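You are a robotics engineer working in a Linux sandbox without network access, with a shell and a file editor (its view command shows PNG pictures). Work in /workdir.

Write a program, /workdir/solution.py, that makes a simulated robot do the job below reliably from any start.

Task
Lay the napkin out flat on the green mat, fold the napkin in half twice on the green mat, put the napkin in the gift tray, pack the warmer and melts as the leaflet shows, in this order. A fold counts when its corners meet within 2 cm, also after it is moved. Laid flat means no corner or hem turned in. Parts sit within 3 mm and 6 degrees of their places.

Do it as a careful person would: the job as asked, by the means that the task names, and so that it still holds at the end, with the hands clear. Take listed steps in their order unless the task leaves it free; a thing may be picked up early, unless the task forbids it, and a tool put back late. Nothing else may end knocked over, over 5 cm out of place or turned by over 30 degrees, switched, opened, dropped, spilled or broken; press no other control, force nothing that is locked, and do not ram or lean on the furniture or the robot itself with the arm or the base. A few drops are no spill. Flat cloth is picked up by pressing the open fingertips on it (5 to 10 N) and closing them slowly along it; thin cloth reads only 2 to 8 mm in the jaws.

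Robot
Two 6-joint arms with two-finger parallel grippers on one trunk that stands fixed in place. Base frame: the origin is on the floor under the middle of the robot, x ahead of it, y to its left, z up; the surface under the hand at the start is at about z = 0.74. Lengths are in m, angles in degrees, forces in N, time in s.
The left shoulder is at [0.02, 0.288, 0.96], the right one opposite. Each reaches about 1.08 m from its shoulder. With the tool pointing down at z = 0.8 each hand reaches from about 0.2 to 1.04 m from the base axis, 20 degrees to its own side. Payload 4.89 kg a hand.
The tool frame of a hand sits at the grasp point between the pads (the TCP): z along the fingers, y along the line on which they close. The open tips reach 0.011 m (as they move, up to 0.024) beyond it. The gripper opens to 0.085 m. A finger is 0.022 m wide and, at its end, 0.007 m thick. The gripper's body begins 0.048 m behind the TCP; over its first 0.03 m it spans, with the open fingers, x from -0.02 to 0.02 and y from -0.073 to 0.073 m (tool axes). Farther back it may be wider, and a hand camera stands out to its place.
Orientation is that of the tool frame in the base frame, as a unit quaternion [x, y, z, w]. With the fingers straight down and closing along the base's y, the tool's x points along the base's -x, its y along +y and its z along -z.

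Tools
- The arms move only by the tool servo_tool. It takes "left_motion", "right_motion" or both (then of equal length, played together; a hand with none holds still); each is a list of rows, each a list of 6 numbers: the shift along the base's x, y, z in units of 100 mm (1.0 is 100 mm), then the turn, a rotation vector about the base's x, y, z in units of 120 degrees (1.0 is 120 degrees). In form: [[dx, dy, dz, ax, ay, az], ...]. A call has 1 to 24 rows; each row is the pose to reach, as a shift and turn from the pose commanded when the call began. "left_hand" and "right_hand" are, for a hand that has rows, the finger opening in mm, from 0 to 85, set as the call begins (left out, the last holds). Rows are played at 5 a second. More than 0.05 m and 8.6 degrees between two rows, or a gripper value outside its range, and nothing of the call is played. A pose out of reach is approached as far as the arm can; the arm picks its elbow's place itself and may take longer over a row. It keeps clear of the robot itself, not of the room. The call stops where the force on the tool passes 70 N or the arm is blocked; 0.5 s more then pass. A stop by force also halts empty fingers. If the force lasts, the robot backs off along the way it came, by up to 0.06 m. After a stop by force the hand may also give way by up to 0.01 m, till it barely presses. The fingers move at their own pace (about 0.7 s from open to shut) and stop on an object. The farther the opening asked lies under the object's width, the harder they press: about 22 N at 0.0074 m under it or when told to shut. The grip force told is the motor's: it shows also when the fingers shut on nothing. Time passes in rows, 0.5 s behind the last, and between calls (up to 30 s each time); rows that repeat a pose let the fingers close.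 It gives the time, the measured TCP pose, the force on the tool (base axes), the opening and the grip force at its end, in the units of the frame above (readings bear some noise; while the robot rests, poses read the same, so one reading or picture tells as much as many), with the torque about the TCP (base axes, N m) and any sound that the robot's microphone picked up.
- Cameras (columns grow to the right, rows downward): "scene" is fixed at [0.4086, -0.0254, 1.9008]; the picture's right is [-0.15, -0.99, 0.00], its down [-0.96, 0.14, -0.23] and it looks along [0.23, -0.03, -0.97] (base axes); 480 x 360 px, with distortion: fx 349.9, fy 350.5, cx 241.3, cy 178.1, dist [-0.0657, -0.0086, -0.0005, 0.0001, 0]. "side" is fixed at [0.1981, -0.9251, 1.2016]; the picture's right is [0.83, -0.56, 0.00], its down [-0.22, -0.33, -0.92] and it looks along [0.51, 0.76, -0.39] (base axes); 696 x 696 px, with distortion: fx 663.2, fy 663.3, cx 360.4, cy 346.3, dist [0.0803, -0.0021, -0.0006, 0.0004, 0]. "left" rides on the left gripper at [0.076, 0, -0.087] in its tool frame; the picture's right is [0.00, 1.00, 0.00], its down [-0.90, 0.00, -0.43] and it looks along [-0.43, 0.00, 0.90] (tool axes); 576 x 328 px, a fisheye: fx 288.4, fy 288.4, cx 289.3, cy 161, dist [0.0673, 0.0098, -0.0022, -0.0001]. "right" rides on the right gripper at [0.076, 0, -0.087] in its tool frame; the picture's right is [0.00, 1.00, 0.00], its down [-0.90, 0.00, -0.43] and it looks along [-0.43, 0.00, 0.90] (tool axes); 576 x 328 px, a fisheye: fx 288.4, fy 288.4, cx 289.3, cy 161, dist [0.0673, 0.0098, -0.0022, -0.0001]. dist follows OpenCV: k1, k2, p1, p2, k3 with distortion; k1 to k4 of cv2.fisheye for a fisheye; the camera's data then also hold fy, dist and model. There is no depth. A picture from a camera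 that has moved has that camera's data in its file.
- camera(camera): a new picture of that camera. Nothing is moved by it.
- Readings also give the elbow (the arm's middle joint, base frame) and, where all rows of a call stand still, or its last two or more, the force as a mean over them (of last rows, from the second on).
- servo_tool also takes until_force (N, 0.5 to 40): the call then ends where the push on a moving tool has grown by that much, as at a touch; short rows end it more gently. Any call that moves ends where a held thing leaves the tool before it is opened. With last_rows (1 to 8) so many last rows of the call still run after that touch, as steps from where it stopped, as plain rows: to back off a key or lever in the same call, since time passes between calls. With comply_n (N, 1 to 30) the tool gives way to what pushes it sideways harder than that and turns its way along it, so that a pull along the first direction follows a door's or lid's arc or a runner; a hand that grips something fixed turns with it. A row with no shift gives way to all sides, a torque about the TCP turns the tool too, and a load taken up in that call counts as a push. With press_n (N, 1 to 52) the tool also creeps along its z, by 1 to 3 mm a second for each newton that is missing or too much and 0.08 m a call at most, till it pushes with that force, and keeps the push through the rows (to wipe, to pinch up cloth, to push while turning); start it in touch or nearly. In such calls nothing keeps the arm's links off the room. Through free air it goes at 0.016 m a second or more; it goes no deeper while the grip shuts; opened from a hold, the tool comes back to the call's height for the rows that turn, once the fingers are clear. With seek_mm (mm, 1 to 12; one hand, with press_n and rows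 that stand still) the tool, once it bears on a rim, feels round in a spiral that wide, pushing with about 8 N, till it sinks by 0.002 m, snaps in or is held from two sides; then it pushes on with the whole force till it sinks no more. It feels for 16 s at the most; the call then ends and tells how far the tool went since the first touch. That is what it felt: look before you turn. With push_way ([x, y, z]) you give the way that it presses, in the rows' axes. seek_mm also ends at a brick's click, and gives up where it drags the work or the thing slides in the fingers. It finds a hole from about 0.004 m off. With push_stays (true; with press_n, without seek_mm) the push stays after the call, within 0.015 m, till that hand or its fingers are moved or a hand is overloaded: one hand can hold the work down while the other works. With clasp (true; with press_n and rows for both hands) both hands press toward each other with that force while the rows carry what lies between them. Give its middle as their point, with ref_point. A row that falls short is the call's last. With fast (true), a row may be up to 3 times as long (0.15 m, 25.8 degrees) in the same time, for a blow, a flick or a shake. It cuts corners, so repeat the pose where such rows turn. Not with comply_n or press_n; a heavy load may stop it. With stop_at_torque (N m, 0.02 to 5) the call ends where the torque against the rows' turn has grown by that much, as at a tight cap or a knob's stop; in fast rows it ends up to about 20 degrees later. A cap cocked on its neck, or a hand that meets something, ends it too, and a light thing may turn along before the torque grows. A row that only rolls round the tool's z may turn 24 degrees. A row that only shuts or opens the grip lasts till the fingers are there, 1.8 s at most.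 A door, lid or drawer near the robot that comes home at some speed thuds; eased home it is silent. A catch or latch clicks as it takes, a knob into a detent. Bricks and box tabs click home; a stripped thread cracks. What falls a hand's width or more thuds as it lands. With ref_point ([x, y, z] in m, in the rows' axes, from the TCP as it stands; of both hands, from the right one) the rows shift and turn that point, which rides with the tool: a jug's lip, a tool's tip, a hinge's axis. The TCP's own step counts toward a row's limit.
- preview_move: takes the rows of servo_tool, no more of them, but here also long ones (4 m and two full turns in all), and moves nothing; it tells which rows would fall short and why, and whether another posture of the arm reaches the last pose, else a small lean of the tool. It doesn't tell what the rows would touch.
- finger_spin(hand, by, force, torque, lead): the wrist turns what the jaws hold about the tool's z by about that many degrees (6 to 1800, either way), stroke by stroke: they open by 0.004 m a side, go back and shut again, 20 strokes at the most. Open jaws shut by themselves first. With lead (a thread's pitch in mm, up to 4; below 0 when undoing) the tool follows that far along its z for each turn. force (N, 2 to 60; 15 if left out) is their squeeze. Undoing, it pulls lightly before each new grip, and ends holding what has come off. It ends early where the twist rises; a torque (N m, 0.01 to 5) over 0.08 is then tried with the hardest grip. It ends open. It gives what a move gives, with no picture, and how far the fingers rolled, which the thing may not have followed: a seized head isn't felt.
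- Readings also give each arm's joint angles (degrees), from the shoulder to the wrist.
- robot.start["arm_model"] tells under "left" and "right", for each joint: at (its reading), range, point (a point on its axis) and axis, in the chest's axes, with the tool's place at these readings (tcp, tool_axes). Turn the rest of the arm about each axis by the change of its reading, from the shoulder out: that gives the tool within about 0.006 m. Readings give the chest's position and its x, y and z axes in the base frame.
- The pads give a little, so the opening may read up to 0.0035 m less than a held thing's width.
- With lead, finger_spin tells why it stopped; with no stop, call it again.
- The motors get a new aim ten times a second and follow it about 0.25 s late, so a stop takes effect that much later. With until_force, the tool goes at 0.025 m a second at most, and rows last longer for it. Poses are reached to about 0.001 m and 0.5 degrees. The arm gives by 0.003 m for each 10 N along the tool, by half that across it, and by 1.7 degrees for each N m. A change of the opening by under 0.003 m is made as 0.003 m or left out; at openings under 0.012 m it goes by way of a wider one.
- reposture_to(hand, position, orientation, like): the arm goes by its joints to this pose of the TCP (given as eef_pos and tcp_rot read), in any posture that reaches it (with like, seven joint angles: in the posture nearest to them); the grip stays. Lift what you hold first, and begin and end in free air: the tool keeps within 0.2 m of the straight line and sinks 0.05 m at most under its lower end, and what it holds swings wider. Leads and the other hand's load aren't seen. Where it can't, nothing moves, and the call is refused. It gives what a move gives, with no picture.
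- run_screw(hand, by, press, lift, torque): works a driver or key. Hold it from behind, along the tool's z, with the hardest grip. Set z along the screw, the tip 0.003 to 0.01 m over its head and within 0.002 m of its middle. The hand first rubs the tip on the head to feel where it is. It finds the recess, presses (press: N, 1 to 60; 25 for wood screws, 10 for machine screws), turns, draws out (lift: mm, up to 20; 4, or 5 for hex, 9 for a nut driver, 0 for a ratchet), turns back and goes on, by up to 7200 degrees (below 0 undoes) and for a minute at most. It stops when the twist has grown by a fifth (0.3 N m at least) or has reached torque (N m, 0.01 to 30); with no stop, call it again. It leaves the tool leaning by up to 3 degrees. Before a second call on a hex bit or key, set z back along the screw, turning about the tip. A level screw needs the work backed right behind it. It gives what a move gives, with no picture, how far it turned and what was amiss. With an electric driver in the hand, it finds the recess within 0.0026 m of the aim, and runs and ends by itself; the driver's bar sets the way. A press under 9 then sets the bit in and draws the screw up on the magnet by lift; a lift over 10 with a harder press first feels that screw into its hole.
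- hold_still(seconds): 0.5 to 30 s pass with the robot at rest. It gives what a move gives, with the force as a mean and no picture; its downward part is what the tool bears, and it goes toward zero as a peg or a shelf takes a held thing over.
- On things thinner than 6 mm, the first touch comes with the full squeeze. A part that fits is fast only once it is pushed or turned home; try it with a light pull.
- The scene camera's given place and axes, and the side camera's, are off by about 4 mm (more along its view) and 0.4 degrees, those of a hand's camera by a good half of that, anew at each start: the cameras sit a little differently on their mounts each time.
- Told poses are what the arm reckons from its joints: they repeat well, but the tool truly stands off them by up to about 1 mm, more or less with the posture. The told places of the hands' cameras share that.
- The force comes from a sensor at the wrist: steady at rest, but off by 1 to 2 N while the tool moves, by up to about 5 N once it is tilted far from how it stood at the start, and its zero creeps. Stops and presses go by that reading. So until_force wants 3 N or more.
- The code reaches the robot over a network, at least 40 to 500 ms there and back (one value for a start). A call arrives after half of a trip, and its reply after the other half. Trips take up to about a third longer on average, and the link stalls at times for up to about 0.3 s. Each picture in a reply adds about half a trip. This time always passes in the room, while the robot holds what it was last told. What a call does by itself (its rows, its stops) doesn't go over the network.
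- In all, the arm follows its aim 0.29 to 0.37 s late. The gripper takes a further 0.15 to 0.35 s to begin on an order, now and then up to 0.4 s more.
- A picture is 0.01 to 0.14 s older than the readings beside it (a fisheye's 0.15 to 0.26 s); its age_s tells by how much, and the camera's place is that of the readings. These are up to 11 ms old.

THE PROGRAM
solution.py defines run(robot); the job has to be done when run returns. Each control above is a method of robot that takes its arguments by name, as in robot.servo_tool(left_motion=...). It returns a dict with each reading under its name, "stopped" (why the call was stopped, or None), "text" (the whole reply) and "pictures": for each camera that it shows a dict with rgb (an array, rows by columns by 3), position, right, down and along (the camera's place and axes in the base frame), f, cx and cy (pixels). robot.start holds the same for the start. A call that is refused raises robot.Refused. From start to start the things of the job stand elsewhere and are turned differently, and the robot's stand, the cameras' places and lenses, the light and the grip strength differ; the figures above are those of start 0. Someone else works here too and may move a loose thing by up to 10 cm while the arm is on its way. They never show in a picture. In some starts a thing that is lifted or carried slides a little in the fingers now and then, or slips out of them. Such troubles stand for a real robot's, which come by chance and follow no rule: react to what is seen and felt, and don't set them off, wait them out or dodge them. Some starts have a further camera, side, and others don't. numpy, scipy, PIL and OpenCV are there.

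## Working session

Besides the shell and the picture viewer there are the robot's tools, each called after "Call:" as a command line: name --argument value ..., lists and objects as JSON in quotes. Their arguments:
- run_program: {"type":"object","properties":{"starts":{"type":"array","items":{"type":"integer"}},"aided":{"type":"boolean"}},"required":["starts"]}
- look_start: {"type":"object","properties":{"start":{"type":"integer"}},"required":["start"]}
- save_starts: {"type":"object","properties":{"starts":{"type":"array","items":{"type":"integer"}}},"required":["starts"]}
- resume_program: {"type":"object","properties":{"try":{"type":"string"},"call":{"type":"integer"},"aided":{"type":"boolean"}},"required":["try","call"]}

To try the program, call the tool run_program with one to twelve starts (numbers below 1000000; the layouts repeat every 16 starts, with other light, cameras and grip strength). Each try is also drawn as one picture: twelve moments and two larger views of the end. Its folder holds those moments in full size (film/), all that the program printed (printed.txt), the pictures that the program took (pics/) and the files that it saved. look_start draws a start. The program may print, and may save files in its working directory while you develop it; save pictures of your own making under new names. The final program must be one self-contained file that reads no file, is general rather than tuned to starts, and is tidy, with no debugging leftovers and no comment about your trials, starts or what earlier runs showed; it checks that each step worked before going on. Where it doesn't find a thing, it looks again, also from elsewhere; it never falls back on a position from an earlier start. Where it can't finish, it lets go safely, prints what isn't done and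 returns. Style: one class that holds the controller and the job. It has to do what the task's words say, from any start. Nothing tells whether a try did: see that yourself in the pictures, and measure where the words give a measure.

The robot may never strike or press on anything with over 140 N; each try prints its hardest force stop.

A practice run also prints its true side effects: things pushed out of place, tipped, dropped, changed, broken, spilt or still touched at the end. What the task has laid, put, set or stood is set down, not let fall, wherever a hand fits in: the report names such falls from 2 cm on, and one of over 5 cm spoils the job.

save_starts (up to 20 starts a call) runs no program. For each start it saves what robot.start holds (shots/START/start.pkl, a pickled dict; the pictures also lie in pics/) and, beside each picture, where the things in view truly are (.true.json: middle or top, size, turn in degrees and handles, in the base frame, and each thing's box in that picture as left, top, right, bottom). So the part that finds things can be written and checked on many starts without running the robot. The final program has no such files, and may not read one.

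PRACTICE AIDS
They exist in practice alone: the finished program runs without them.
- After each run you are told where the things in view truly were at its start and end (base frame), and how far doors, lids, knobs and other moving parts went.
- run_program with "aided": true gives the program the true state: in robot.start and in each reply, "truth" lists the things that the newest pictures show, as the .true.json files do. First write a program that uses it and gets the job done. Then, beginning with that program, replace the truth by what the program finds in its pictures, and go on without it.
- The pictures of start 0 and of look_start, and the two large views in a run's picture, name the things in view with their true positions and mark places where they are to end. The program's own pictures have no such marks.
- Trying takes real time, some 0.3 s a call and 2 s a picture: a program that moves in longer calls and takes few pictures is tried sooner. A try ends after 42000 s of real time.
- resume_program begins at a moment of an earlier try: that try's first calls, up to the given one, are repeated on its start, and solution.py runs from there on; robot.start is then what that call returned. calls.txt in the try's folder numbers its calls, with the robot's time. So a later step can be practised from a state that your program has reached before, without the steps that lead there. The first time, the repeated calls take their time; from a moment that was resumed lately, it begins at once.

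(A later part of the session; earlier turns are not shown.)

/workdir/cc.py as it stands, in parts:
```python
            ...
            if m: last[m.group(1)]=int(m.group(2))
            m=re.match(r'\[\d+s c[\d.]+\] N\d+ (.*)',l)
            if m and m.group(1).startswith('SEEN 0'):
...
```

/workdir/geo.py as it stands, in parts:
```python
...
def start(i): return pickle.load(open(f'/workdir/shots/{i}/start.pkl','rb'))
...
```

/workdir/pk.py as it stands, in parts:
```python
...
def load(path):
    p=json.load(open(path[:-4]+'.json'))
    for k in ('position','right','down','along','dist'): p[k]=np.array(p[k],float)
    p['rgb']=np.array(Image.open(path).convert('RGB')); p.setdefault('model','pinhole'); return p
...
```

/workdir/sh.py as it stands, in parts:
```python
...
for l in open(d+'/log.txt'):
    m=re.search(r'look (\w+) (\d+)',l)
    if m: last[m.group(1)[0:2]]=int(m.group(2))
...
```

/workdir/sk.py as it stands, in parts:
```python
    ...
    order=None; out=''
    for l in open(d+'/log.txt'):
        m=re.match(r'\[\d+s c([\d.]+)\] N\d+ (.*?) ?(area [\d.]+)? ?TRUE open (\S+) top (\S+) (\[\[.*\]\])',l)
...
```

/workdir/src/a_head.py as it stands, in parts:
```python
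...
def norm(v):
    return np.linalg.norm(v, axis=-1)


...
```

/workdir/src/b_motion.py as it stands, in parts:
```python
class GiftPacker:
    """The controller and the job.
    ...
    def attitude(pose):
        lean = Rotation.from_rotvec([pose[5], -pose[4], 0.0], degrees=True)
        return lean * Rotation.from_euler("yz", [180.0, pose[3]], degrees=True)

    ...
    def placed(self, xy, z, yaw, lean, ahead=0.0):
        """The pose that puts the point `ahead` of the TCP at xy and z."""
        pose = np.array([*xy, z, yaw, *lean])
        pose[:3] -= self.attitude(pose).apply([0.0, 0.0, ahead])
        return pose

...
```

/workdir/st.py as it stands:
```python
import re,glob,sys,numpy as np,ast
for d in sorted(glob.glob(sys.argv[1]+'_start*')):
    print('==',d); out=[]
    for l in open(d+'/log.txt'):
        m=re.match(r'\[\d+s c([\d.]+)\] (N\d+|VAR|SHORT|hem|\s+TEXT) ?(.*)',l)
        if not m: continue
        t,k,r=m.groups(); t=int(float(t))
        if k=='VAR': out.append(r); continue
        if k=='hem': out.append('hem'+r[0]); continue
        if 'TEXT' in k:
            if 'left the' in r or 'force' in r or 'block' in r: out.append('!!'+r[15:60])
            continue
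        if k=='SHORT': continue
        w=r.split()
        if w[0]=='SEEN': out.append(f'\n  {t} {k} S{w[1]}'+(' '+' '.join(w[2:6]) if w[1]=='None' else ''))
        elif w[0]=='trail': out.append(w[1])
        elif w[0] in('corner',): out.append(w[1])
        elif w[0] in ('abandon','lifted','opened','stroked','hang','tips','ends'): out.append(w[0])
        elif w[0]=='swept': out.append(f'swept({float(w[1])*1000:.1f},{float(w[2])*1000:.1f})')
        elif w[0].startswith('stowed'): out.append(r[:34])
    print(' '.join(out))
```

```bash
cd /workdir; python3 fq.py runs/037; python3 st.py runs/037
```

```text
== start64  0.033 0.056
  flat 0.96 (120,-154,1)(116,179,1)(-211,185,4)(-209,-144,10) [333, 327, 329, 329]
  f1 (148,44,1)(141,51,1)(-188,51,7)(-186,42,1) 9 11
  f1 (148,44,1)(141,51,1)(-188,51,7)(-186,42,1) 9 11
  f1 (148,44,1)(141,51,1)(-188,51,7)(-186,42,1) 9 11
   sw 0.0036 0.0028 (-156,24,21)(-152,30,15)
  f2 (158,30,1)(152,37,1)(176,26,9)(146,39,10) 33/33
   swep 33/33    swun 33/33 == start65  0.044 0.056
  flat 0.97 (111,-165,7)(125,159,1)(-208,177,8)(-219,-151,9) [324, 333, 328, 330]
  f1 (148,37,1)(140,50,4)(-192,49,7)(-186,49,1) 15 8
   sw 0.0023 0.0023 (-167,36,9)(-161,38,3)
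  f2 (147,40,1)(140,51,2)(151,41,21)(138,43,12) 24/15
   swep 24/16    swun 25/18    land 27/22    unpl 26/22    stow 26/22 (-193,-274,19)(-199,-289,21)(-182,-275,35)(-186,-289,32)
== start66  0.033 0.076
  flat 0.98 (124,-145,3)(127,185,1)(-209,189,1)(-208,-145,7) [330, 336, 334, 332]
  f1 (143,46,1)(142,53,1)(-194,53,3)(-191,48,1) 7 6
   sw 0.0029 0.0021 (-157,39,6)(-157,35,1)
  f2 (131,46,1)(126,56,2)(144,47,14)(133,41,8) 23/20
   swep 25/21    swun 24/24    land 28/24    unpl 27/24    stow 27/24 (-177,-268,19)(-185,-273,19)(-174,-255,36)(-183,-277,31)
== start67  0.044 0.076
== start68  0.033 0.056
== start69  0.044 0.056
  flat 0.96 (118,-137,5)(120,192,2)(-194,191,1)(-213,-138,1) [329, 314, 329, 331]
  f1 (134,16,1)(133,23,3)(-193,12,7)(-200,10,5) 7 7
   sw 0.0027 0.0032 (-177,4,15)(-183,1,9)
  f2 (131,17,1)(129,24,1)(128,25,16)(130,21,16) 17/9
   swep 19/8    swun 21/9    land 32/25    unpl 32/25    stow 32/25 (-179,-267,19)(-189,-289,21)(-181,-292,39)(-178,-289,40)
== start70  0.033 0.076
  flat 0.97 (124,-162,1)(125,169,1)(-207,182,5)(-209,-149,4) [331, 332, 331, 333]
  f1 (150,14,2)(138,21,1)(-193,23,4)(-187,21,1) 13 7
   sw 0.0023 0.0032 (-159,7,23)(-165,12,1)
  f2 (139,26,1)(127,31,2)(149,21,3)(128,21,17) 25/24
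   swep 29/26    swun 34/30    land 35/33    unpl 35/33    stow 35/33 (-196,-274,19)(-199,-290,19)(-189,-261,23)(-195,-293,36)
== start71  0.044 0.076
  flat 0.97 (154,-160,1)(179,163,1)(-151,195,4)(-177,-136,1) [323, 331, 332, 331]
  f1 (143,41,7)(139,52,6)(-194,54,4)(-189,51,1) 11 6
   sw 0.0024 0.0032 (-174,48,14)(-169,40,1)
  f2 (135,40,3)(131,51,1)(148,46,4)(118,36,22) 36/32
   swep 35/30    swun 34/31    land 31/28    unpl 33/28    stow 33/28 (-194,-281,20)(-201,-284,19)(-199,-269,24)(-190,-296,40)
== start72  0.033 0.056
  flat 0.97 (161,-151,16)(157,174,3)(-178,162,1)(-164,-170,6) [325, 335, 332, 325]
  f1 (139,42,1)(141,49,7)(-194,52,3)(-195,45,1) 9 7
   sw 0.0027 0.0087 (-154,39,40)(-158,31,11)
  f2 (150,39,1)(152,46,1)(155,42,5)(136,31,18) 28/22
   swep 28/22    swun 30/26    land 29/24    unpl 30/25    stow 30/25 (-182,-273,19)(-185,-274,19)(-184,-273,23)(-181,-298,35)
== start73  0.044 0.056
  flat 0.97 (129,-154,10)(125,171,1)(-204,178,13)(-201,-154,2) [325, 329, 332, 330]
  f1 (147,15,1)(137,21,1)(-195,22,10)(-189,19,2) 11 10
   sw 0.0027 0.0036 (-172,2,9)(-171,6,1)
  f2 (132,14,1)(122,20,1)(152,6,5)(134,14,13) 33/33
   swep 33/33    swun 35/34    land 35/34    unpl 38/37    stow 38/37 (-194,-268,19)(-195,-284,19)(-173,-254,25)(-187,-282,31)
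== start74  0.033 0.076
  flat 0.97 (129,-132,3)(118,203,1)(-208,192,14)(-205,-138,5) [335, 326, 330, 334]
  f1 (139,51,1)(139,53,1)(-189,49,18)(-193,48,3) 2 15
   sw 0.0033 0.0026 (-170,37,18)(-164,44,0)
  f2 (145,40,1)(145,41,2)(164,28,5)(156,23,17) 26/23
   swep 26/24    swun 19/15    land 17/12    unpl 17/16    stow 17/16 (-183,-270,19)(-183,-271,20)(-176,-262,32)(-183,-276,35)
== start75  0.044 0.076
  flat 0.97 (114,-131,28)(120,187,3)(-212,179,1)(-206,-154,9) [318, 332, 333, 320]
  f1 (113,5,1)(140,52,13)(-194,51,3)(-191,48,1) 55 4
   sw 0.0024 0.0024 (-181,24,12)(-158,31,9)
  f2 (108,12,1)(135,48,2)(161,36,11)(147,31,11) 59/58
   swep 59/59    swun 58/56    land 30/28    unpl 30/29    stow 30/29 (-184,-270,19)(-191,-276,23)(-178,-250,32)(-180,-271,36)
== runs/037_start64
0.033 0.056 
  47 N1 SNone 5.3 2.9 6.2 6.6 L=0.327 L=0.438 d=0.303 hang 
  162 N8 SNone 5.6 1.7 2.8 5.6 L=0.444 d=0.296 hang 
  244 N13 SNone 5.6 5.6 5.6 4.8 L=0.435 d=0.273 hang 
  346 N18 SNone 0.3 0.7 1.4 0.3 hem0 hang 
  376 N20 S0 tips hang 
  408 N23 S1 ends abandon 
  417 N26 S1 ends abandon 
  427 N29 S1 ends swept(3.6,2.8) lifted ends ends opened stroked 
  459 N37 S2 ends swept(5.9,3.6)
== runs/037_start65
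0.044 0.056 
  53 N1 SNone 0.8 6.0 2.2 2.2 L=0.324 L=0.426 d=0.299 hang 
  191 N8 S0 tips hang 
  222 N11 S1 ends swept(2.3,2.3) lifted ends ends opened stroked 
  258 N19 S2 ends swept(10.4,3.2) stowed [190. 187.] 0.099  TRUE ope !!11 (right hand): the force on the tool change !!11 (right hand): the force on the tool change !!12 (right hand): the force on the tool change !!12 (right hand): the force on the tool change !!12 (right hand): the force on the tool change !!12 (right hand): the force on the tool change
== runs/037_start66
0.033 0.076 
  48 N1 SNone 3.3 7.4 4.3 6.0 L=0.375 L=0.424 d=0.304 hang 
  170 N8 S0 tips hang 
  198 N11 S1 ends swept(2.9,2.1) lifted ends ends opened stroked 
  230 N19 S2 ends swept(4.4,9.6) stowed [169. 182.] 0.105  TRUE ope !!12 (right hand): the force on the tool change !!12 (right hand): the force on the tool change !!11 (right hand): the force on the tool change !!9 (right hand): the force on the tool changed !!12 (right hand): the force on the tool change !!12 (right hand): the force on the tool change !!12 (right hand): the force on the tool change !!12 (right hand): the force on the tool change !!11 (right hand): the force on the tool change
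== runs/037_start67
0.044 0.076 
  46 N1 SNone 3.1 2.0 1.3 2.6 L=0.358 L=0.399 L=0.409 d=0.270 hang 
  195 N10 SNone 0.7 0.3 0.3 0.5 hem0 hang 
  224 N12 SNone 0.6 0.4 0.2 0.5 hem0 hang 
  257 N14 SNone 0.6 0.4 0.3 0.5 hem1 abandon 
  295 N16 SNone 0.6 0.3 0.2 0.4 hem3 abandon 
  333 N18 SNone 0.5 0.2 0.2 0.2 L=0.398 !!10 (left hand): the held thing left the tool; abandon 
  403 N23 SNone 5.6 5.6 2.8 4.8 L=0.281 L=0.441 d=0.272 !!4 (right hand): the held thing left the tool; abandon
== runs/037_start68
0.033 0.056 
  53 N1 SNone 4.6 1.4 5.9 3.9 L=0.342 L=0.404 d=0.300 hang 
  193 N8 SNone 1.0 0.1 0.5 0.8 hem1 !!12 (left hand): the held thing left the tool; abandon !!17 (right hand): the arm was blocked; the com 
  230 N10 SNone 2.1 2.9 4.8 4.3 L=0.414 d=0.271 hang 
  329 N15 SNone 0.7 1.1 0.3 0.6 hem1 !!11 (right hand): the held thing left the tool abandon 
  365 N17 SNone 4.6 8.9 5.6 5.6 L=0.414 d=0.265 hang 
  480 N22 SNone 0.5 0.7 0.4 0.3 hem0
== runs/037_start69
0.044 0.056 
  62 N1 SNone 3.3 5.2 1.7 1.6 L=0.381 abandon 
  131 N6 SNone 1.6 2.2 2.5 5.6 L=0.414 d=0.292 hang 
  235 N11 S0 tips hang 
  268 N14 S1 ends swept(2.7,3.2) lifted ends ends opened stroked 
  318 N22 S2 ends swept(4.0,7.2) stowed [161. 175.] 0.098  TRUE ope !!12 (right hand): the force on the tool change !!11 (right hand): the force on the tool change !!11 (right hand): the force on the tool change !!11 (right hand): the force on the tool change !!11 (right hand): the force on the tool change !!12 (right hand): the force on the tool change !!12 (right hand): the force on the tool change !!11 (right hand): the force on the tool change !!12 (right hand): the force on the tool change
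== runs/037_start70
0.033 0.076 
  47 N1 SNone 2.0 6.0 1.7 2.5 L=0.338 L=0.435 d=0.297 hang 
  160 N8 S0 tips hang 
  187 N11 S1 ends swept(2.3,3.2) lifted ends ends opened stroked 
  219 N19 S2 ends swept(6.7,8.7) stowed [176. 163.] 0.098  TRUE ope !!12 (right hand): the force on the tool change !!12 (right hand): the force on the tool change !!11 (right hand): the force on the tool change !!9 (right hand): the force on the tool changed !!12 (right hand): the force on the tool change !!12 (right hand): the force on the tool change !!11 (right hand): the force on the tool change !!11 (right hand): the force on the tool change !!11 (right hand): the force on the tool change
== runs/037_start71
0.044 0.076 
  48 N1 SNone 3.9 2.0 0.8 4.1 L=0.404 d=0.270 hang 
  134 N6 SNone 1.2 0.4 0.6 1.9 hem1 hang 
  190 N8 S0 tips hang 
  219 N11 S1 ends swept(2.4,3.2) lifted ends ends opened stroked 
  253 N19 S2 ends swept(7.7,9.9) stowed [182. 168.] 0.107  TRUE ope !!8 (right hand): the force on the tool changed !!9 (right hand): the force on the tool changed !!12 (right hand): the force on the tool change !!12 (right hand): the force on the tool change !!12 (right hand): the force on the tool change !!12 (right hand): the force on the tool change
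== runs/037_start72
0.033 0.056 
  50 N1 SNone 1.7 1.0 1.4 2.2 L=0.410 d=0.254 hang 
  144 N6 SNone 0.8 0.4 0.1 0.4 hem1 hang 
  198 N8 S0 tips hang 
  222 N11 S1 ends swept(2.7,8.7) lifted ends ends opened stroked 
  258 N19 S2 ends swept(9.1,8.4) stowed [169. 178.] 0.096  TRUE ope !!11 (right hand): the force on the tool change !!11 (right hand): the force on the tool change !!12 (right hand): the force on the tool change !!11 (right hand): the force on the tool change !!12 (right hand): the force on the tool change !!12 (right hand): the force on the tool change !!11 (right hand): the force on the tool change
== runs/037_start73
0.044 0.056 
  50 N1 SNone 6.1 16.3 2.6 3.2 L=0.352 L=0.411 d=0.297 hang 
  176 N8 S0 tips hang 
  206 N11 S1 ends swept(2.7,3.6) lifted ends ends opened stroked 
  242 N19 S2 ends swept(8.8,7.1) stowed [181. 180.] 0.107  TRUE ope !!12 (right hand): the force on the tool change !!11 (right hand): the force on the tool change !!11 (right hand): the force on the tool change !!11 (right hand): the force on the tool change !!11 (right hand): the force on the tool change !!11 (right hand): the force on the tool change !!12 (right hand): the force on the tool change
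== runs/037_start74
0.033 0.076 
  46 N1 SNone 7.6 3.9 2.5 2.6 L=0.412 d=0.280 hang 
  122 N6 SNone 1.1 0.6 0.4 0.2 hem2 abandon 
  162 N8 SNone 0.9 0.4 0.2 0.6 hem1 hang 
  190 N10 SNone 0.2 0.3 0.5 1.3 hem0 hang 
  234 N12 SNone 0.1 0.4 0.6 1.0 hem3 hang 
  268 N14 S0 tips hang 
  293 N17 S1 ends swept(3.3,2.6) lifted ends ends opened stroked 
  322 N25 S2 ends swept(11.6,7.9) stowed [172. 186.] 0.107  TRUE ope !!11 (right hand): the force on the tool change !!11 (right hand): the force on the tool change !!12 (right hand): the force on the tool change !!11 (right hand): the force on the tool change !!11 (right hand): the force on the tool change !!11 (right hand): the force on the tool change
== runs/037_start75
0.044 0.076 
  50 N1 SNone 5.4 2.5 2.7 1.8 L=0.393 L=0.408 d=0.294 hang 
  173 N8 S0 tips hang 
  204 N11 S1 ends swept(2.4,2.4) lifted ends ends opened stroked 
  236 N19 S2 ends swept(9.6,9.2) stowed [157. 181.] 0.106  TRUE ope !!12 (right hand): the force on the tool change !!12 (right hand): the force on the tool change !!6 (right hand): the held thing left the tool; !!11 (right hand): the force on the tool change !!12 (right hand): the force on the tool change !!12 (right hand): the force on the tool change !!11 (right hand): the force on the tool change !!11 (right hand): the force on the tool change !!12 (right hand): the force on the tool change
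```

```bash
cd /workdir; python3 cc.py v/cc1.png 260 0.05 'swept:left,ends:left:2,opened:left,stroked:left,SEEN 2:left,swept:left:1' runs/037_start65 runs/037_start66 runs/037_start69 runs/037_start70 runs/037_start71 runs/037_start72; tail -3 runs/037_start70/truth.txt | head -1 | cut -c1-2500
```

```text
{"cam": "right", "n": 107, "pos": [0.7021853331262188, -0.10633603393143852, 0.9402344270439518], "truth": [{"name": "napkin", "centre": [0.632, -0.051, 0.765], "corners": [[0.559, 0.035, 0.763], [0.555, -0.118, 0.777], [0.717, -0.104, 0.779], [0.714, 0.021, 0.767]], "top_z": 0.79, "own_corners": [[0.552, 0.022, 0.759], [0.553, 0.003, 0.776], [0.559, 0.035, 0.763], [0.549, 0.007, 0.759]], "lies_open": 0.22}, {"name": "green mat", "top": [0.748, 0.298, 0.74], "size": [0.44, 0.44], "yaw": -90.0}, {"name": "gift tray", "top": [0.635, -0.057, 0.758], "size": [0.208, 0.208], "yaw": -90.0}, {"name": "beeswax tealight", "centre": [0.786, -0.001, 0.77], "size": [0.038, 0.038, 0.024], "yaw": -70.0, "tilt": 0, "foot_top_z": [0.758, 0.782]}, {"name": "melt warmer", "centre": [0.787, -0.001, 0.794], "size": [0.058, 0.058, 0.058], "yaw": 34.0, "tilt": 0, "foot_top_z": [0.765, 0.823]}, {"name": "warmer dish", "centre": [0.787, 0.0, 0.826], "size": [0.058, 0.058, 0.021], "yaw": -44.0, "tilt": 0, "foot_top_z": [0.816, 0.837]}, {"name": "pink wax melt", "centre": [0.77, -0.072, 0.832], "size": [0.03, 0.03, 0.021], "yaw": -64.0, "tilt": 0, "foot_top_z": [0.822, 0.843]}, {"name": "green wax melt", "centre": [0.761, -0.128, 0.775], "size": [0.03, 0.03, 0.021], "yaw": -90.0, "tilt": 0, "foot_top_z": [0.765, 0.786]}, {"name": "orange wax melt", "centre": [0.813, -0.077, 0.775], "size": [0.03, 0.03, 0.021], "yaw": 81.0, "tilt": 0, "foot_top_z": [0.765, 0.786]}, {"name": "purple wax melt",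 "centre": [0.812, -0.128, 0.775], "size": [0.03, 0.03, 0.021], "yaw": -92.0, "tilt": 0, "foot_top_z": [0.765, 0.786]}, {"name": "red wax melt", "centre": [0.787, 0.002, 0.836], "size": [0.03, 0.03, 0.021], "yaw": 50.0, "tilt": 0, "foot_top_z": [0.826, 0.847]}, {"name": "gift tray", "centre": [0.682, -0.057, 0.765], "size": [0.222, 0.317, 0.026], "yaw": -90.0, "tilt": 0, "foot_top_z": [0.752, 0.778]}, {"name": "gift board", "centre": [0.686, -0.172, 0.746], "size": [0.48, 0.335, 0.012], "yaw": -90.0, "tilt": 0, "foot_top_z": [0.74, 0.752]}, {"name": "gift leaflet", "centre": [1.081, -0.06, 0.873], "size": [0.42, 0.193, 0.265], "yaw": -80.0, "tilt": 0, "foot_top_z": [0.74, 1.005]}], "mat": [0.748, 0.29600000000000004], "left": [[0.6276, 0.5662, 0.9993, 0.2291828124755817, -0.1143618422156217, -0.11482020631267834], 0.0684], "right": [[0.77, -0.0722, 0.8556, 25.405463835210497, -0.16210316472111272, 0.19827872972949664], 0.0299]}
```

View /workdir/v/cc1.png

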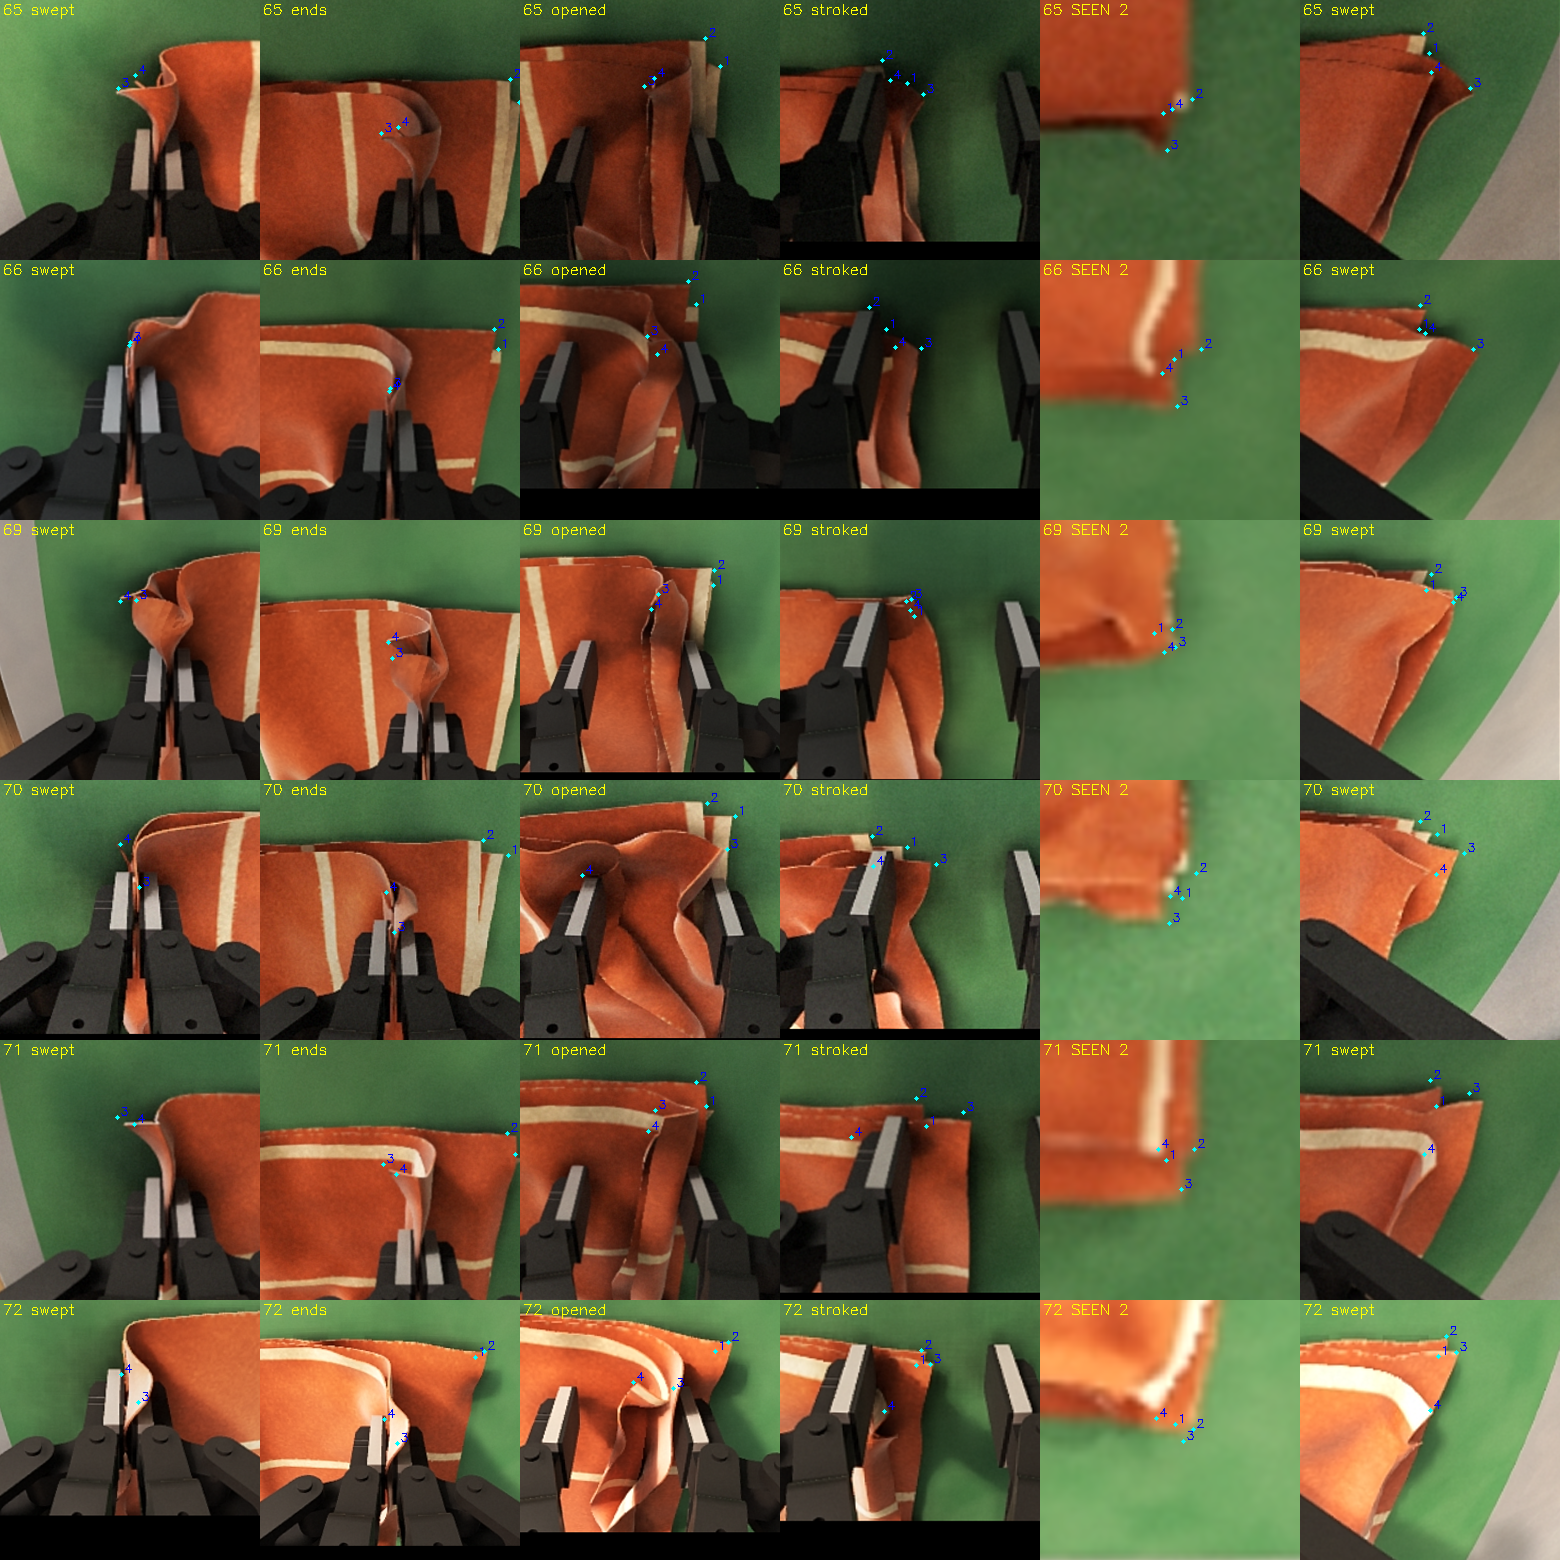

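```bash
cd /workdir; cat > hm.py <<'E'
import sys,re,json,cv2,numpy as np,pk,solution as S
# hm.py OUT size 'note:cam:nth,...' runs... : top views (rectified) of the far hem at the picture last taken by cam before each note
out,size=sys.argv[1],int(sys.argv[2]); rows=[]
for d in sys.argv[4:]:
    looks=pk.looks(d); L=open(d+'/log.txt').read().split('\n'); row=[]
    for spec in sys.argv[3].split(','):
        key,cam,*nth=spec.split(':'); nth=int(nth[0]) if nth else 0; last={}; got=[]
        for l in L:
            m=re.search(r'look (\w+) (\d+)',l)
            if m: last[m.group(1)]=int(m.group(2))
            m=re.match(r'\[\d+s c[\d.]+\] N\d+ (.*)',l)
            if m and m.group(1).startswith(key) and cam in last: got.append(last[cam])
        f,t=looks[got[nth]-1]; p=pk.load(f); im=p['rgb'][...,::-1].copy()
        im=cv2.resize(im,(size,int(size*im.shape[0]/im.shape[1])),interpolation=cv2.INTER_CUBIC)
        cv2.putText(im,d[-2:]+' '+key+' '+cam,(2,14),0,0.5,(0,255,255),1); row.append(im)
    rows.append(np.hstack(row))
cv2.imwrite(out,np.vstack(rows))
E
python3 hm.py v/hm1.png 576 'stroked:right,swept:left:1,swept:right:1' runs/037_start66 runs/037_start70 runs/037_start71 runs/037_start73
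```

```text
(no output)
```

View /workdir/v/hm1.png

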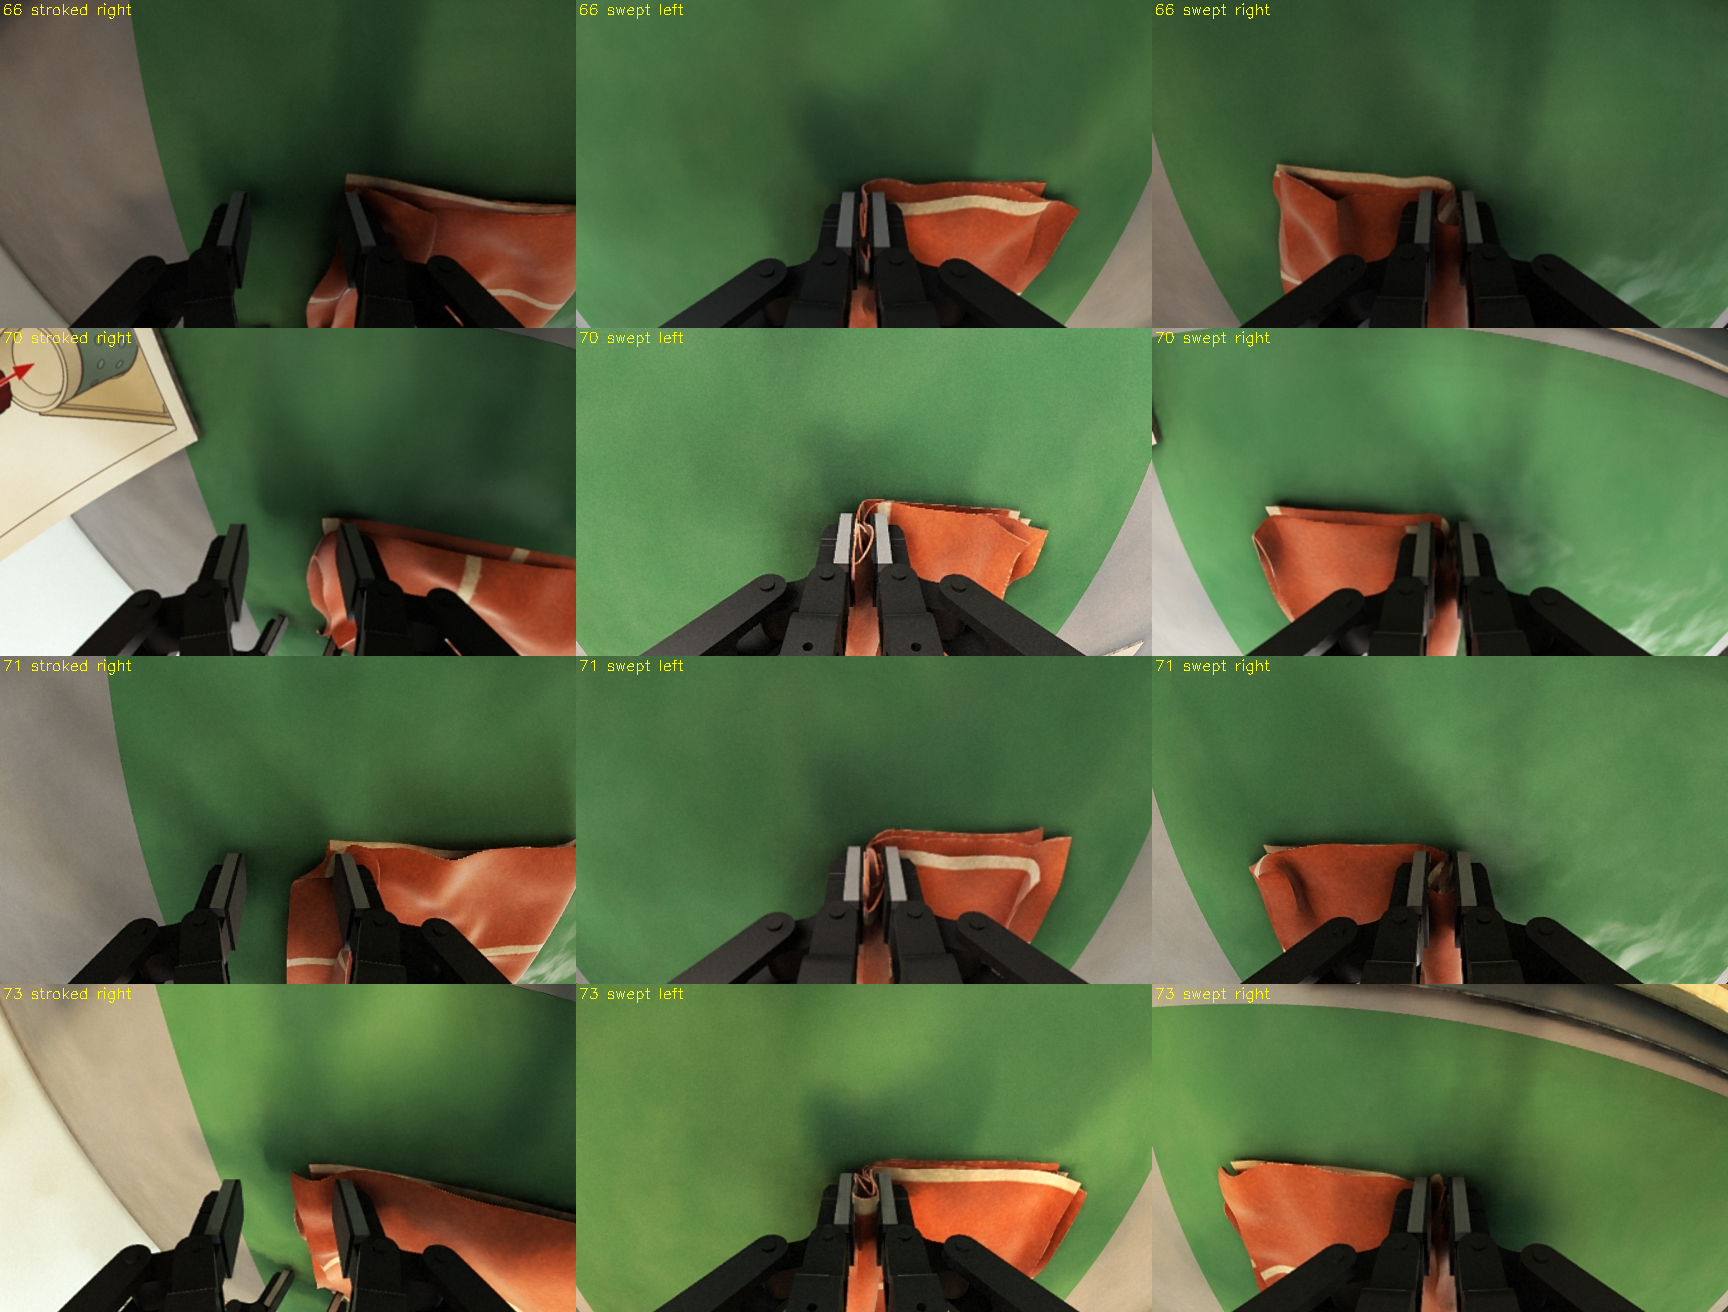

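```bash
cd /workdir
python3 - <<'E'
import pickle,numpy as np
s=pickle.load(open('shots/0/start.pkl','rb'))
for h in ('left',):
    m=s['arm_model'][h]
    print(m if not isinstance(m,dict) else '\n'.join(f'{k}: {v}' for k,v in m.items()))
E
sed -n '50,58p' runs/011_start8/calls.txt | cut -c1-150; sed -n '98,104p' runs/037_start70/calls.txt | cut -c1-150; cat t6.py; cat fake.py | head -60
```

```text
at: [17.0, 10.04, 0.0, 97.62, 107.79, 89.95, 17.03]
range: [[-170.0, 170.0], [-95.0, 112.0], [0.0, 0.0], [2.0, 164.0], [-66.0, 273.0], [-170.0, 170.0], [-175.0, 175.0]]
point: [[0.06, 0.42, 0.0], [0.0197, 0.288, 0.0], [0.0197, 0.288, 0.0], [0.1288, 0.3917, 0.4185], [0.486, 0.2825, 0.2996], [0.4489, 0.161, 0.2996], [0.5447, 0.1316, 0.1998]]
axis: [[0.0, 0.0, -1.0], [0.2923, 0.9563, 0.0], [0.0, 0.0, 0.0], [0.2923, 0.9563, 0.0], [-0.2923, -0.9563, 0.0], [0.9563, -0.2923, 0.0023], [-0.0019, 0.0015, 1.0]]
slides: [False, False, False, False, False, False, False]
tcp: [0.545, 0.1314, 0.0578]
tool_axes: [[-1.0, -0.0006, -0.0019], [-0.0006, 1.0, -0.0015], [0.0019, -0.0015, -1.0]]
50 101.9 s servo_tool
51 102.1 s camera
52 105.5 s servo_tool
53 107.0 s servo_tool
54 109.3 s servo_tool
55 112.4 s servo_tool
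56 112.7 s camera
57 116.3 s servo_tool
58 116.6 s camera
98 182.4 s servo_tool
99 184.6 s servo_tool
100 187.7 s servo_tool
101 187.8 s camera
102 191.2 s servo_tool
103 191.3 s camera
104 191.4 s camera
import sys,os,numpy as np,fake,importlib.util
sp=importlib.util.spec_from_file_location('s','/workdir/solution.py'); S=importlib.util.module_from_spec(sp); sp.loader.exec_module(S)
os.makedirs('/tmp/f',exist_ok=True)
M=np.array([.748,.296]); poly=[[-.19,.02],[-.19,-.142],[.145,-.142],[.145,.02]]
P2=[[-.195,.025],[-.195,-.14],[-.03,-.14],[-.03,.025]]
f=fake.Fake(6,lambda s,cam: fake.render(s,cam,P2 if os.path.exists('/tmp/f/log.txt') and 'clear' in open('/tmp/f/log.txt').read() else poly,M)); os.chdir('/tmp/f')
o=f.servo_tool
def st(**a):
    n=o(**a)
    for h in S.HANDS:
        if h+'_hand' in a: n[h+'_grasp_force']=20*(a[h+'_hand']<1)
    f.last=n
    return n
f.servo_tool=st
c=S.Dev(f); c.mat=M; c.survey(); f.start=dict(f.last,pictures=f.start['pictures'])
S.run(f)
"""Kinematic stand-in for the robot, to catch plain errors before a slow run."""
import numpy as np,geo,copy
from scipy.spatial.transform import Rotation as R
class Fake:
    class Refused(Exception): pass
    def __init__(s,i,pics):
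        s.start=geo.start(i); s.start['truth']=list(geo.truth(i).values()); s.n={k:copy.deepcopy(v) for k,v in s.start.items() if k!='pictures'}; s.n['text']='clock'; s.n['stopped']=None; s.pics=pics
    def servo_tool(s,**a):
        n=s.n=copy.deepcopy(s.n)
        for h in ('left','right'):
            if h+'_motion' in a:
                m=np.array(a[h+'_motion']); assert len(m)<=24
                d=np.diff(np.vstack([np.zeros(6),m]),axis=0); r=R.from_rotvec(np.vstack([np.zeros(6),m])[:,3:]*120,degrees=True)
                assert np.linalg.norm(d[:,:3],axis=1).max()<=0.5+1e-6,d; assert np.degrees((r[1:]*r[:-1].inv()).magnitude()).max()<=8.6
                n[h+'_eef_pos']=list(np.array(n[h+'_eef_pos'])+m[-1,:3]/10); n[h+'_tcp_rot']=list((r[-1]*R.from_quat(n[h+'_tcp_rot'])).as_quat())
                if h+'_hand' in a: n[h+'_width']=max(a[h+'_hand']/1000,0.002)
                n[h+'_ft_force']=[0,0,a.get('press_n',0)]
        n['clock']=round(n['clock']+0.2*len(m)+0.7,1); return n
    def camera(s,camera): return dict(s.n,pictures={camera:s.pics(s,camera)})
def render(s,cam,poly,M):
    import cv2
    if cam not in ('left','right'): return s.start['pictures'][cam]
    p=dict(s.start['pictures'][cam]); r=R.from_quat(s.n[cam+'_tcp_rot'])
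    p['position']=np.array(s.n[cam+'_eef_pos'])+r.apply([0.076,0,-0.087]); p['right']=r.apply([0,1,0]); p['down']=r.apply([-0.903,0,-0.43]); p['along']=r.apply([-0.43,0,0.903])
    v,u=np.mgrid[:328,:576]; a,b=(u-p['cx'])/p['f'],(v-p['cy'])/p['f']; rd=np.hypot(a,b)+1e-9; t=rd.copy()
    for _ in range(5): t=rd/np.polyval([*p['dist'][::-1],1],t*t)
    d=(np.sin(t)*a/rd)[...,None]*p['right']+(np.sin(t)*b/rd)[...,None]*p['down']+np.cos(t)[...,None]*p['along']
    P=p['position'][:2]+d[...,:2]*((0.742-p['position'][2])/np.minimum(d[...,2],-1e-3))[...,None]-M
    im=np.full((328,576,3),170,np.uint8); im[np.abs(P).max(-1)<0.22]=(110,165,100)
    poly=np.array(poly); E=np.roll(poly,-1,0)-poly
    ins=np.min([(P-q)@np.array([-e[1],e[0]]) for q,e in zip(poly,E)],0)>0
    im[ins]=(225,120,60); p['rgb']=im; return p
def load(f):
    import json,cv2
    p=json.load(open(f+'.json')); p={k:(np.array(v) if isinstance(v,list) else v) for k,v in p.items()}; p['rgb']=cv2.imread(f+'.png')[...,::-1].copy(); return p
```

```bash
cd /workdir; cat > ik.py <<'E'
import pickle,numpy as np,solution as S
from scipy.spatial.transform import Rotation as R
from scipy.optimize import least_squares
st=pickle.load(open('/workdir/shots/0/start.pkl','rb')); IDX=[0,1,3,4,5,6]
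def fk(h,q):
    m=st['arm_model'][h]; r=R.identity(); t=np.zeros(3); pts=[]
    for i,a in zip(IDX,q):
        p=r.apply(m['point'][i])+t; ax=r.apply(m['axis'][i]); pts.append(p+[0,0,0.96])
        d=R.from_rotvec(ax/np.linalg.norm(ax)*(a-m['at'][i]),degrees=True); t=d.apply(t-p)+p; r=d*r
    return r.apply(m['tcp'])+t+[0,0,0.96], r*R.from_matrix(np.array(m['tool_axes']).T), np.array(pts)
def home(h): return np.array(st['arm_model'][h]['at'])[IDX]
def ik(h,pose,q0):
    A=S.GiftPacker.attitude(pose)
    def f(q):
        p,r,_=fk(h,q); return np.r_[(p-pose[:3])*100,(r*A.inv()).as_rotvec()*20]
    s=least_squares(f,q0); return s.x,np.linalg.norm(s.fun[:3])*10
MATS=[(.698,.098),(.798,.148),(.748,.148),(.648,.098),(.748,.298),(.798,.248),(.648,.148),(.598,.248),(.698,.248)]
if __name__=='__main__':
    c=S.GiftPacker.__new__(S.GiftPacker)
    for M in MATS:
        y=M[1]+np.interp(M[1],[0.15,0.25],[-0.1,-0.13])+0.155; print(M)
        for yaws in ((5,165),(5,-165)):
            q=home('left'); q,_=ik('left',c.placed((M[0]-0.15,y),0.76,yaws[0],(0,-30),0.02),q); out=[]
            for f in np.linspace(0,1,9):
                pose=c.placed((M[0]-0.15+0.25*f,y),0.75+0.1*np.sin(np.pi*f),yaws[0]+f*(yaws[1]-yaws[0]),(0,-60),0.02)
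                q,e=ik('left',pose,q)
                if f in (0,0.5,1): out.append(f'{np.round(q).astype(int).tolist()} e{e:.0f}')
            print('  ',yaws,*out)
E
python3 ik.py
```

```text
(0.698, 0.098)
   (5, 165) [-11, 39, 125, 145, 32, -17] e0 [-9, 36, 104, 125, 31, 68] e0 [-7, 58, 79, 124, 31, 151] e0
   (5, -165) [-11, 39, 125, 145, 32, -17] e0 [-9, 36, 104, 125, 31, -97] e0 [-7, 58, 79, 124, 31, -179] e0
(0.798, 0.148)
   (5, 165) [-14, 44, 108, 129, 33, -22] e0 [-12, 45, 84, 110, 32, 63] e0 [-10, 69, 52, 105, 31, 146] e0
   (5, -165) [-14, 44, 108, 129, 33, -22] e0 [-12, 45, 84, 110, 32, -102] e0 [-10, 69, 52, 105, 31, -184] e0
(0.748, 0.148)
   (5, 165) [-15, 40, 116, 132, 33, -24] e0 [-13, 40, 94, 113, 32, 61] e0 [-11, 62, 67, 111, 32, 145] e0
   (5, -165) [-15, 40, 116, 132, 33, -24] e0 [-13, 40, 94, 113, 32, -104] e0 [-11, 62, 67, 111, 32, -185] e0
(0.648, 0.098)
   (5, 165) [-13, 37, 133, 149, 32, -19] e0 [-10, 31, 112, 127, 31, 66] e0 [-8, 53, 89, 129, 31, 150] e0
   (5, -165) [-13, 37, 133, 149, 32, -19] e0 [-10, 31, 112, 127, 31, -99] e0 [-8, 53, 89, 129, 31, -180] e0
(0.748, 0.298)
   (5, 165) [-28, 40, 112, 113, 40, -41] e0 [-23, 40, 89, 96, 37, 45] e0 [-19, 63, 62, 95, 35, 130] e0
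   (5, -165) [-28, 40, 112, 113, 40, -41] e0 [-23, 40, 89, 96, 37, -120] e0 [-19, 63, 62, 95, 35, -200] e0
(0.798, 0.248)
   (5, 165) [-21, 43, 106, 117, 36, -32] e0 [-17, 45, 81, 99, 34, 53] e0 [-15, 69, 50, 95, 33, 137] e0
   (5, -165) [-21, 43, 106, 117, 36, -32] e0 [-17, 45, 81, 99, 34, -112] e0 [-15, 69, 50, 95, 33, -193] e0
(0.648, 0.148)
   (5, 165) [-19, 34, 132, 137, 35, -30] e0 [-15, 30, 112, 118, 33, 57] e0 [-12, 52, 89, 121, 32, 142] e0
   (5, -165) [-19, 34, 132, 137, 35, -30] e0 [-15, 30, 112, 118, 33, -108] e0 [-12, 52, 89, 121, 32, -188] e0
(0.598, 0.248)
   (5, 165) [-31, 30, 137, 125, 42, -46] e0 [-24, 25, 117, 107, 38, 43] e0 [-19, 47, 97, 114, 35, 130] e0
   (5, -165) [-31, 30, 137, 125, 42, -46] e0 [-24, 25, 117, 107, 38, -122] e0 [-19, 47, 97, 114, 35, -200] e0
(0.698, 0.248)
   (5, 165) [-25, 36, 122, 122, 38, -38] e0 [-20, 35, 101, 105, 36, 49] e0 [-17, 57, 77, 107, 34, 134] e0
   (5, -165) [-25, 36, 122, 122, 38, -38] e0 [-20, 35, 101, 105, 36, -116] e0 [-17, 57, 77, 107, 34, -196] e0
```

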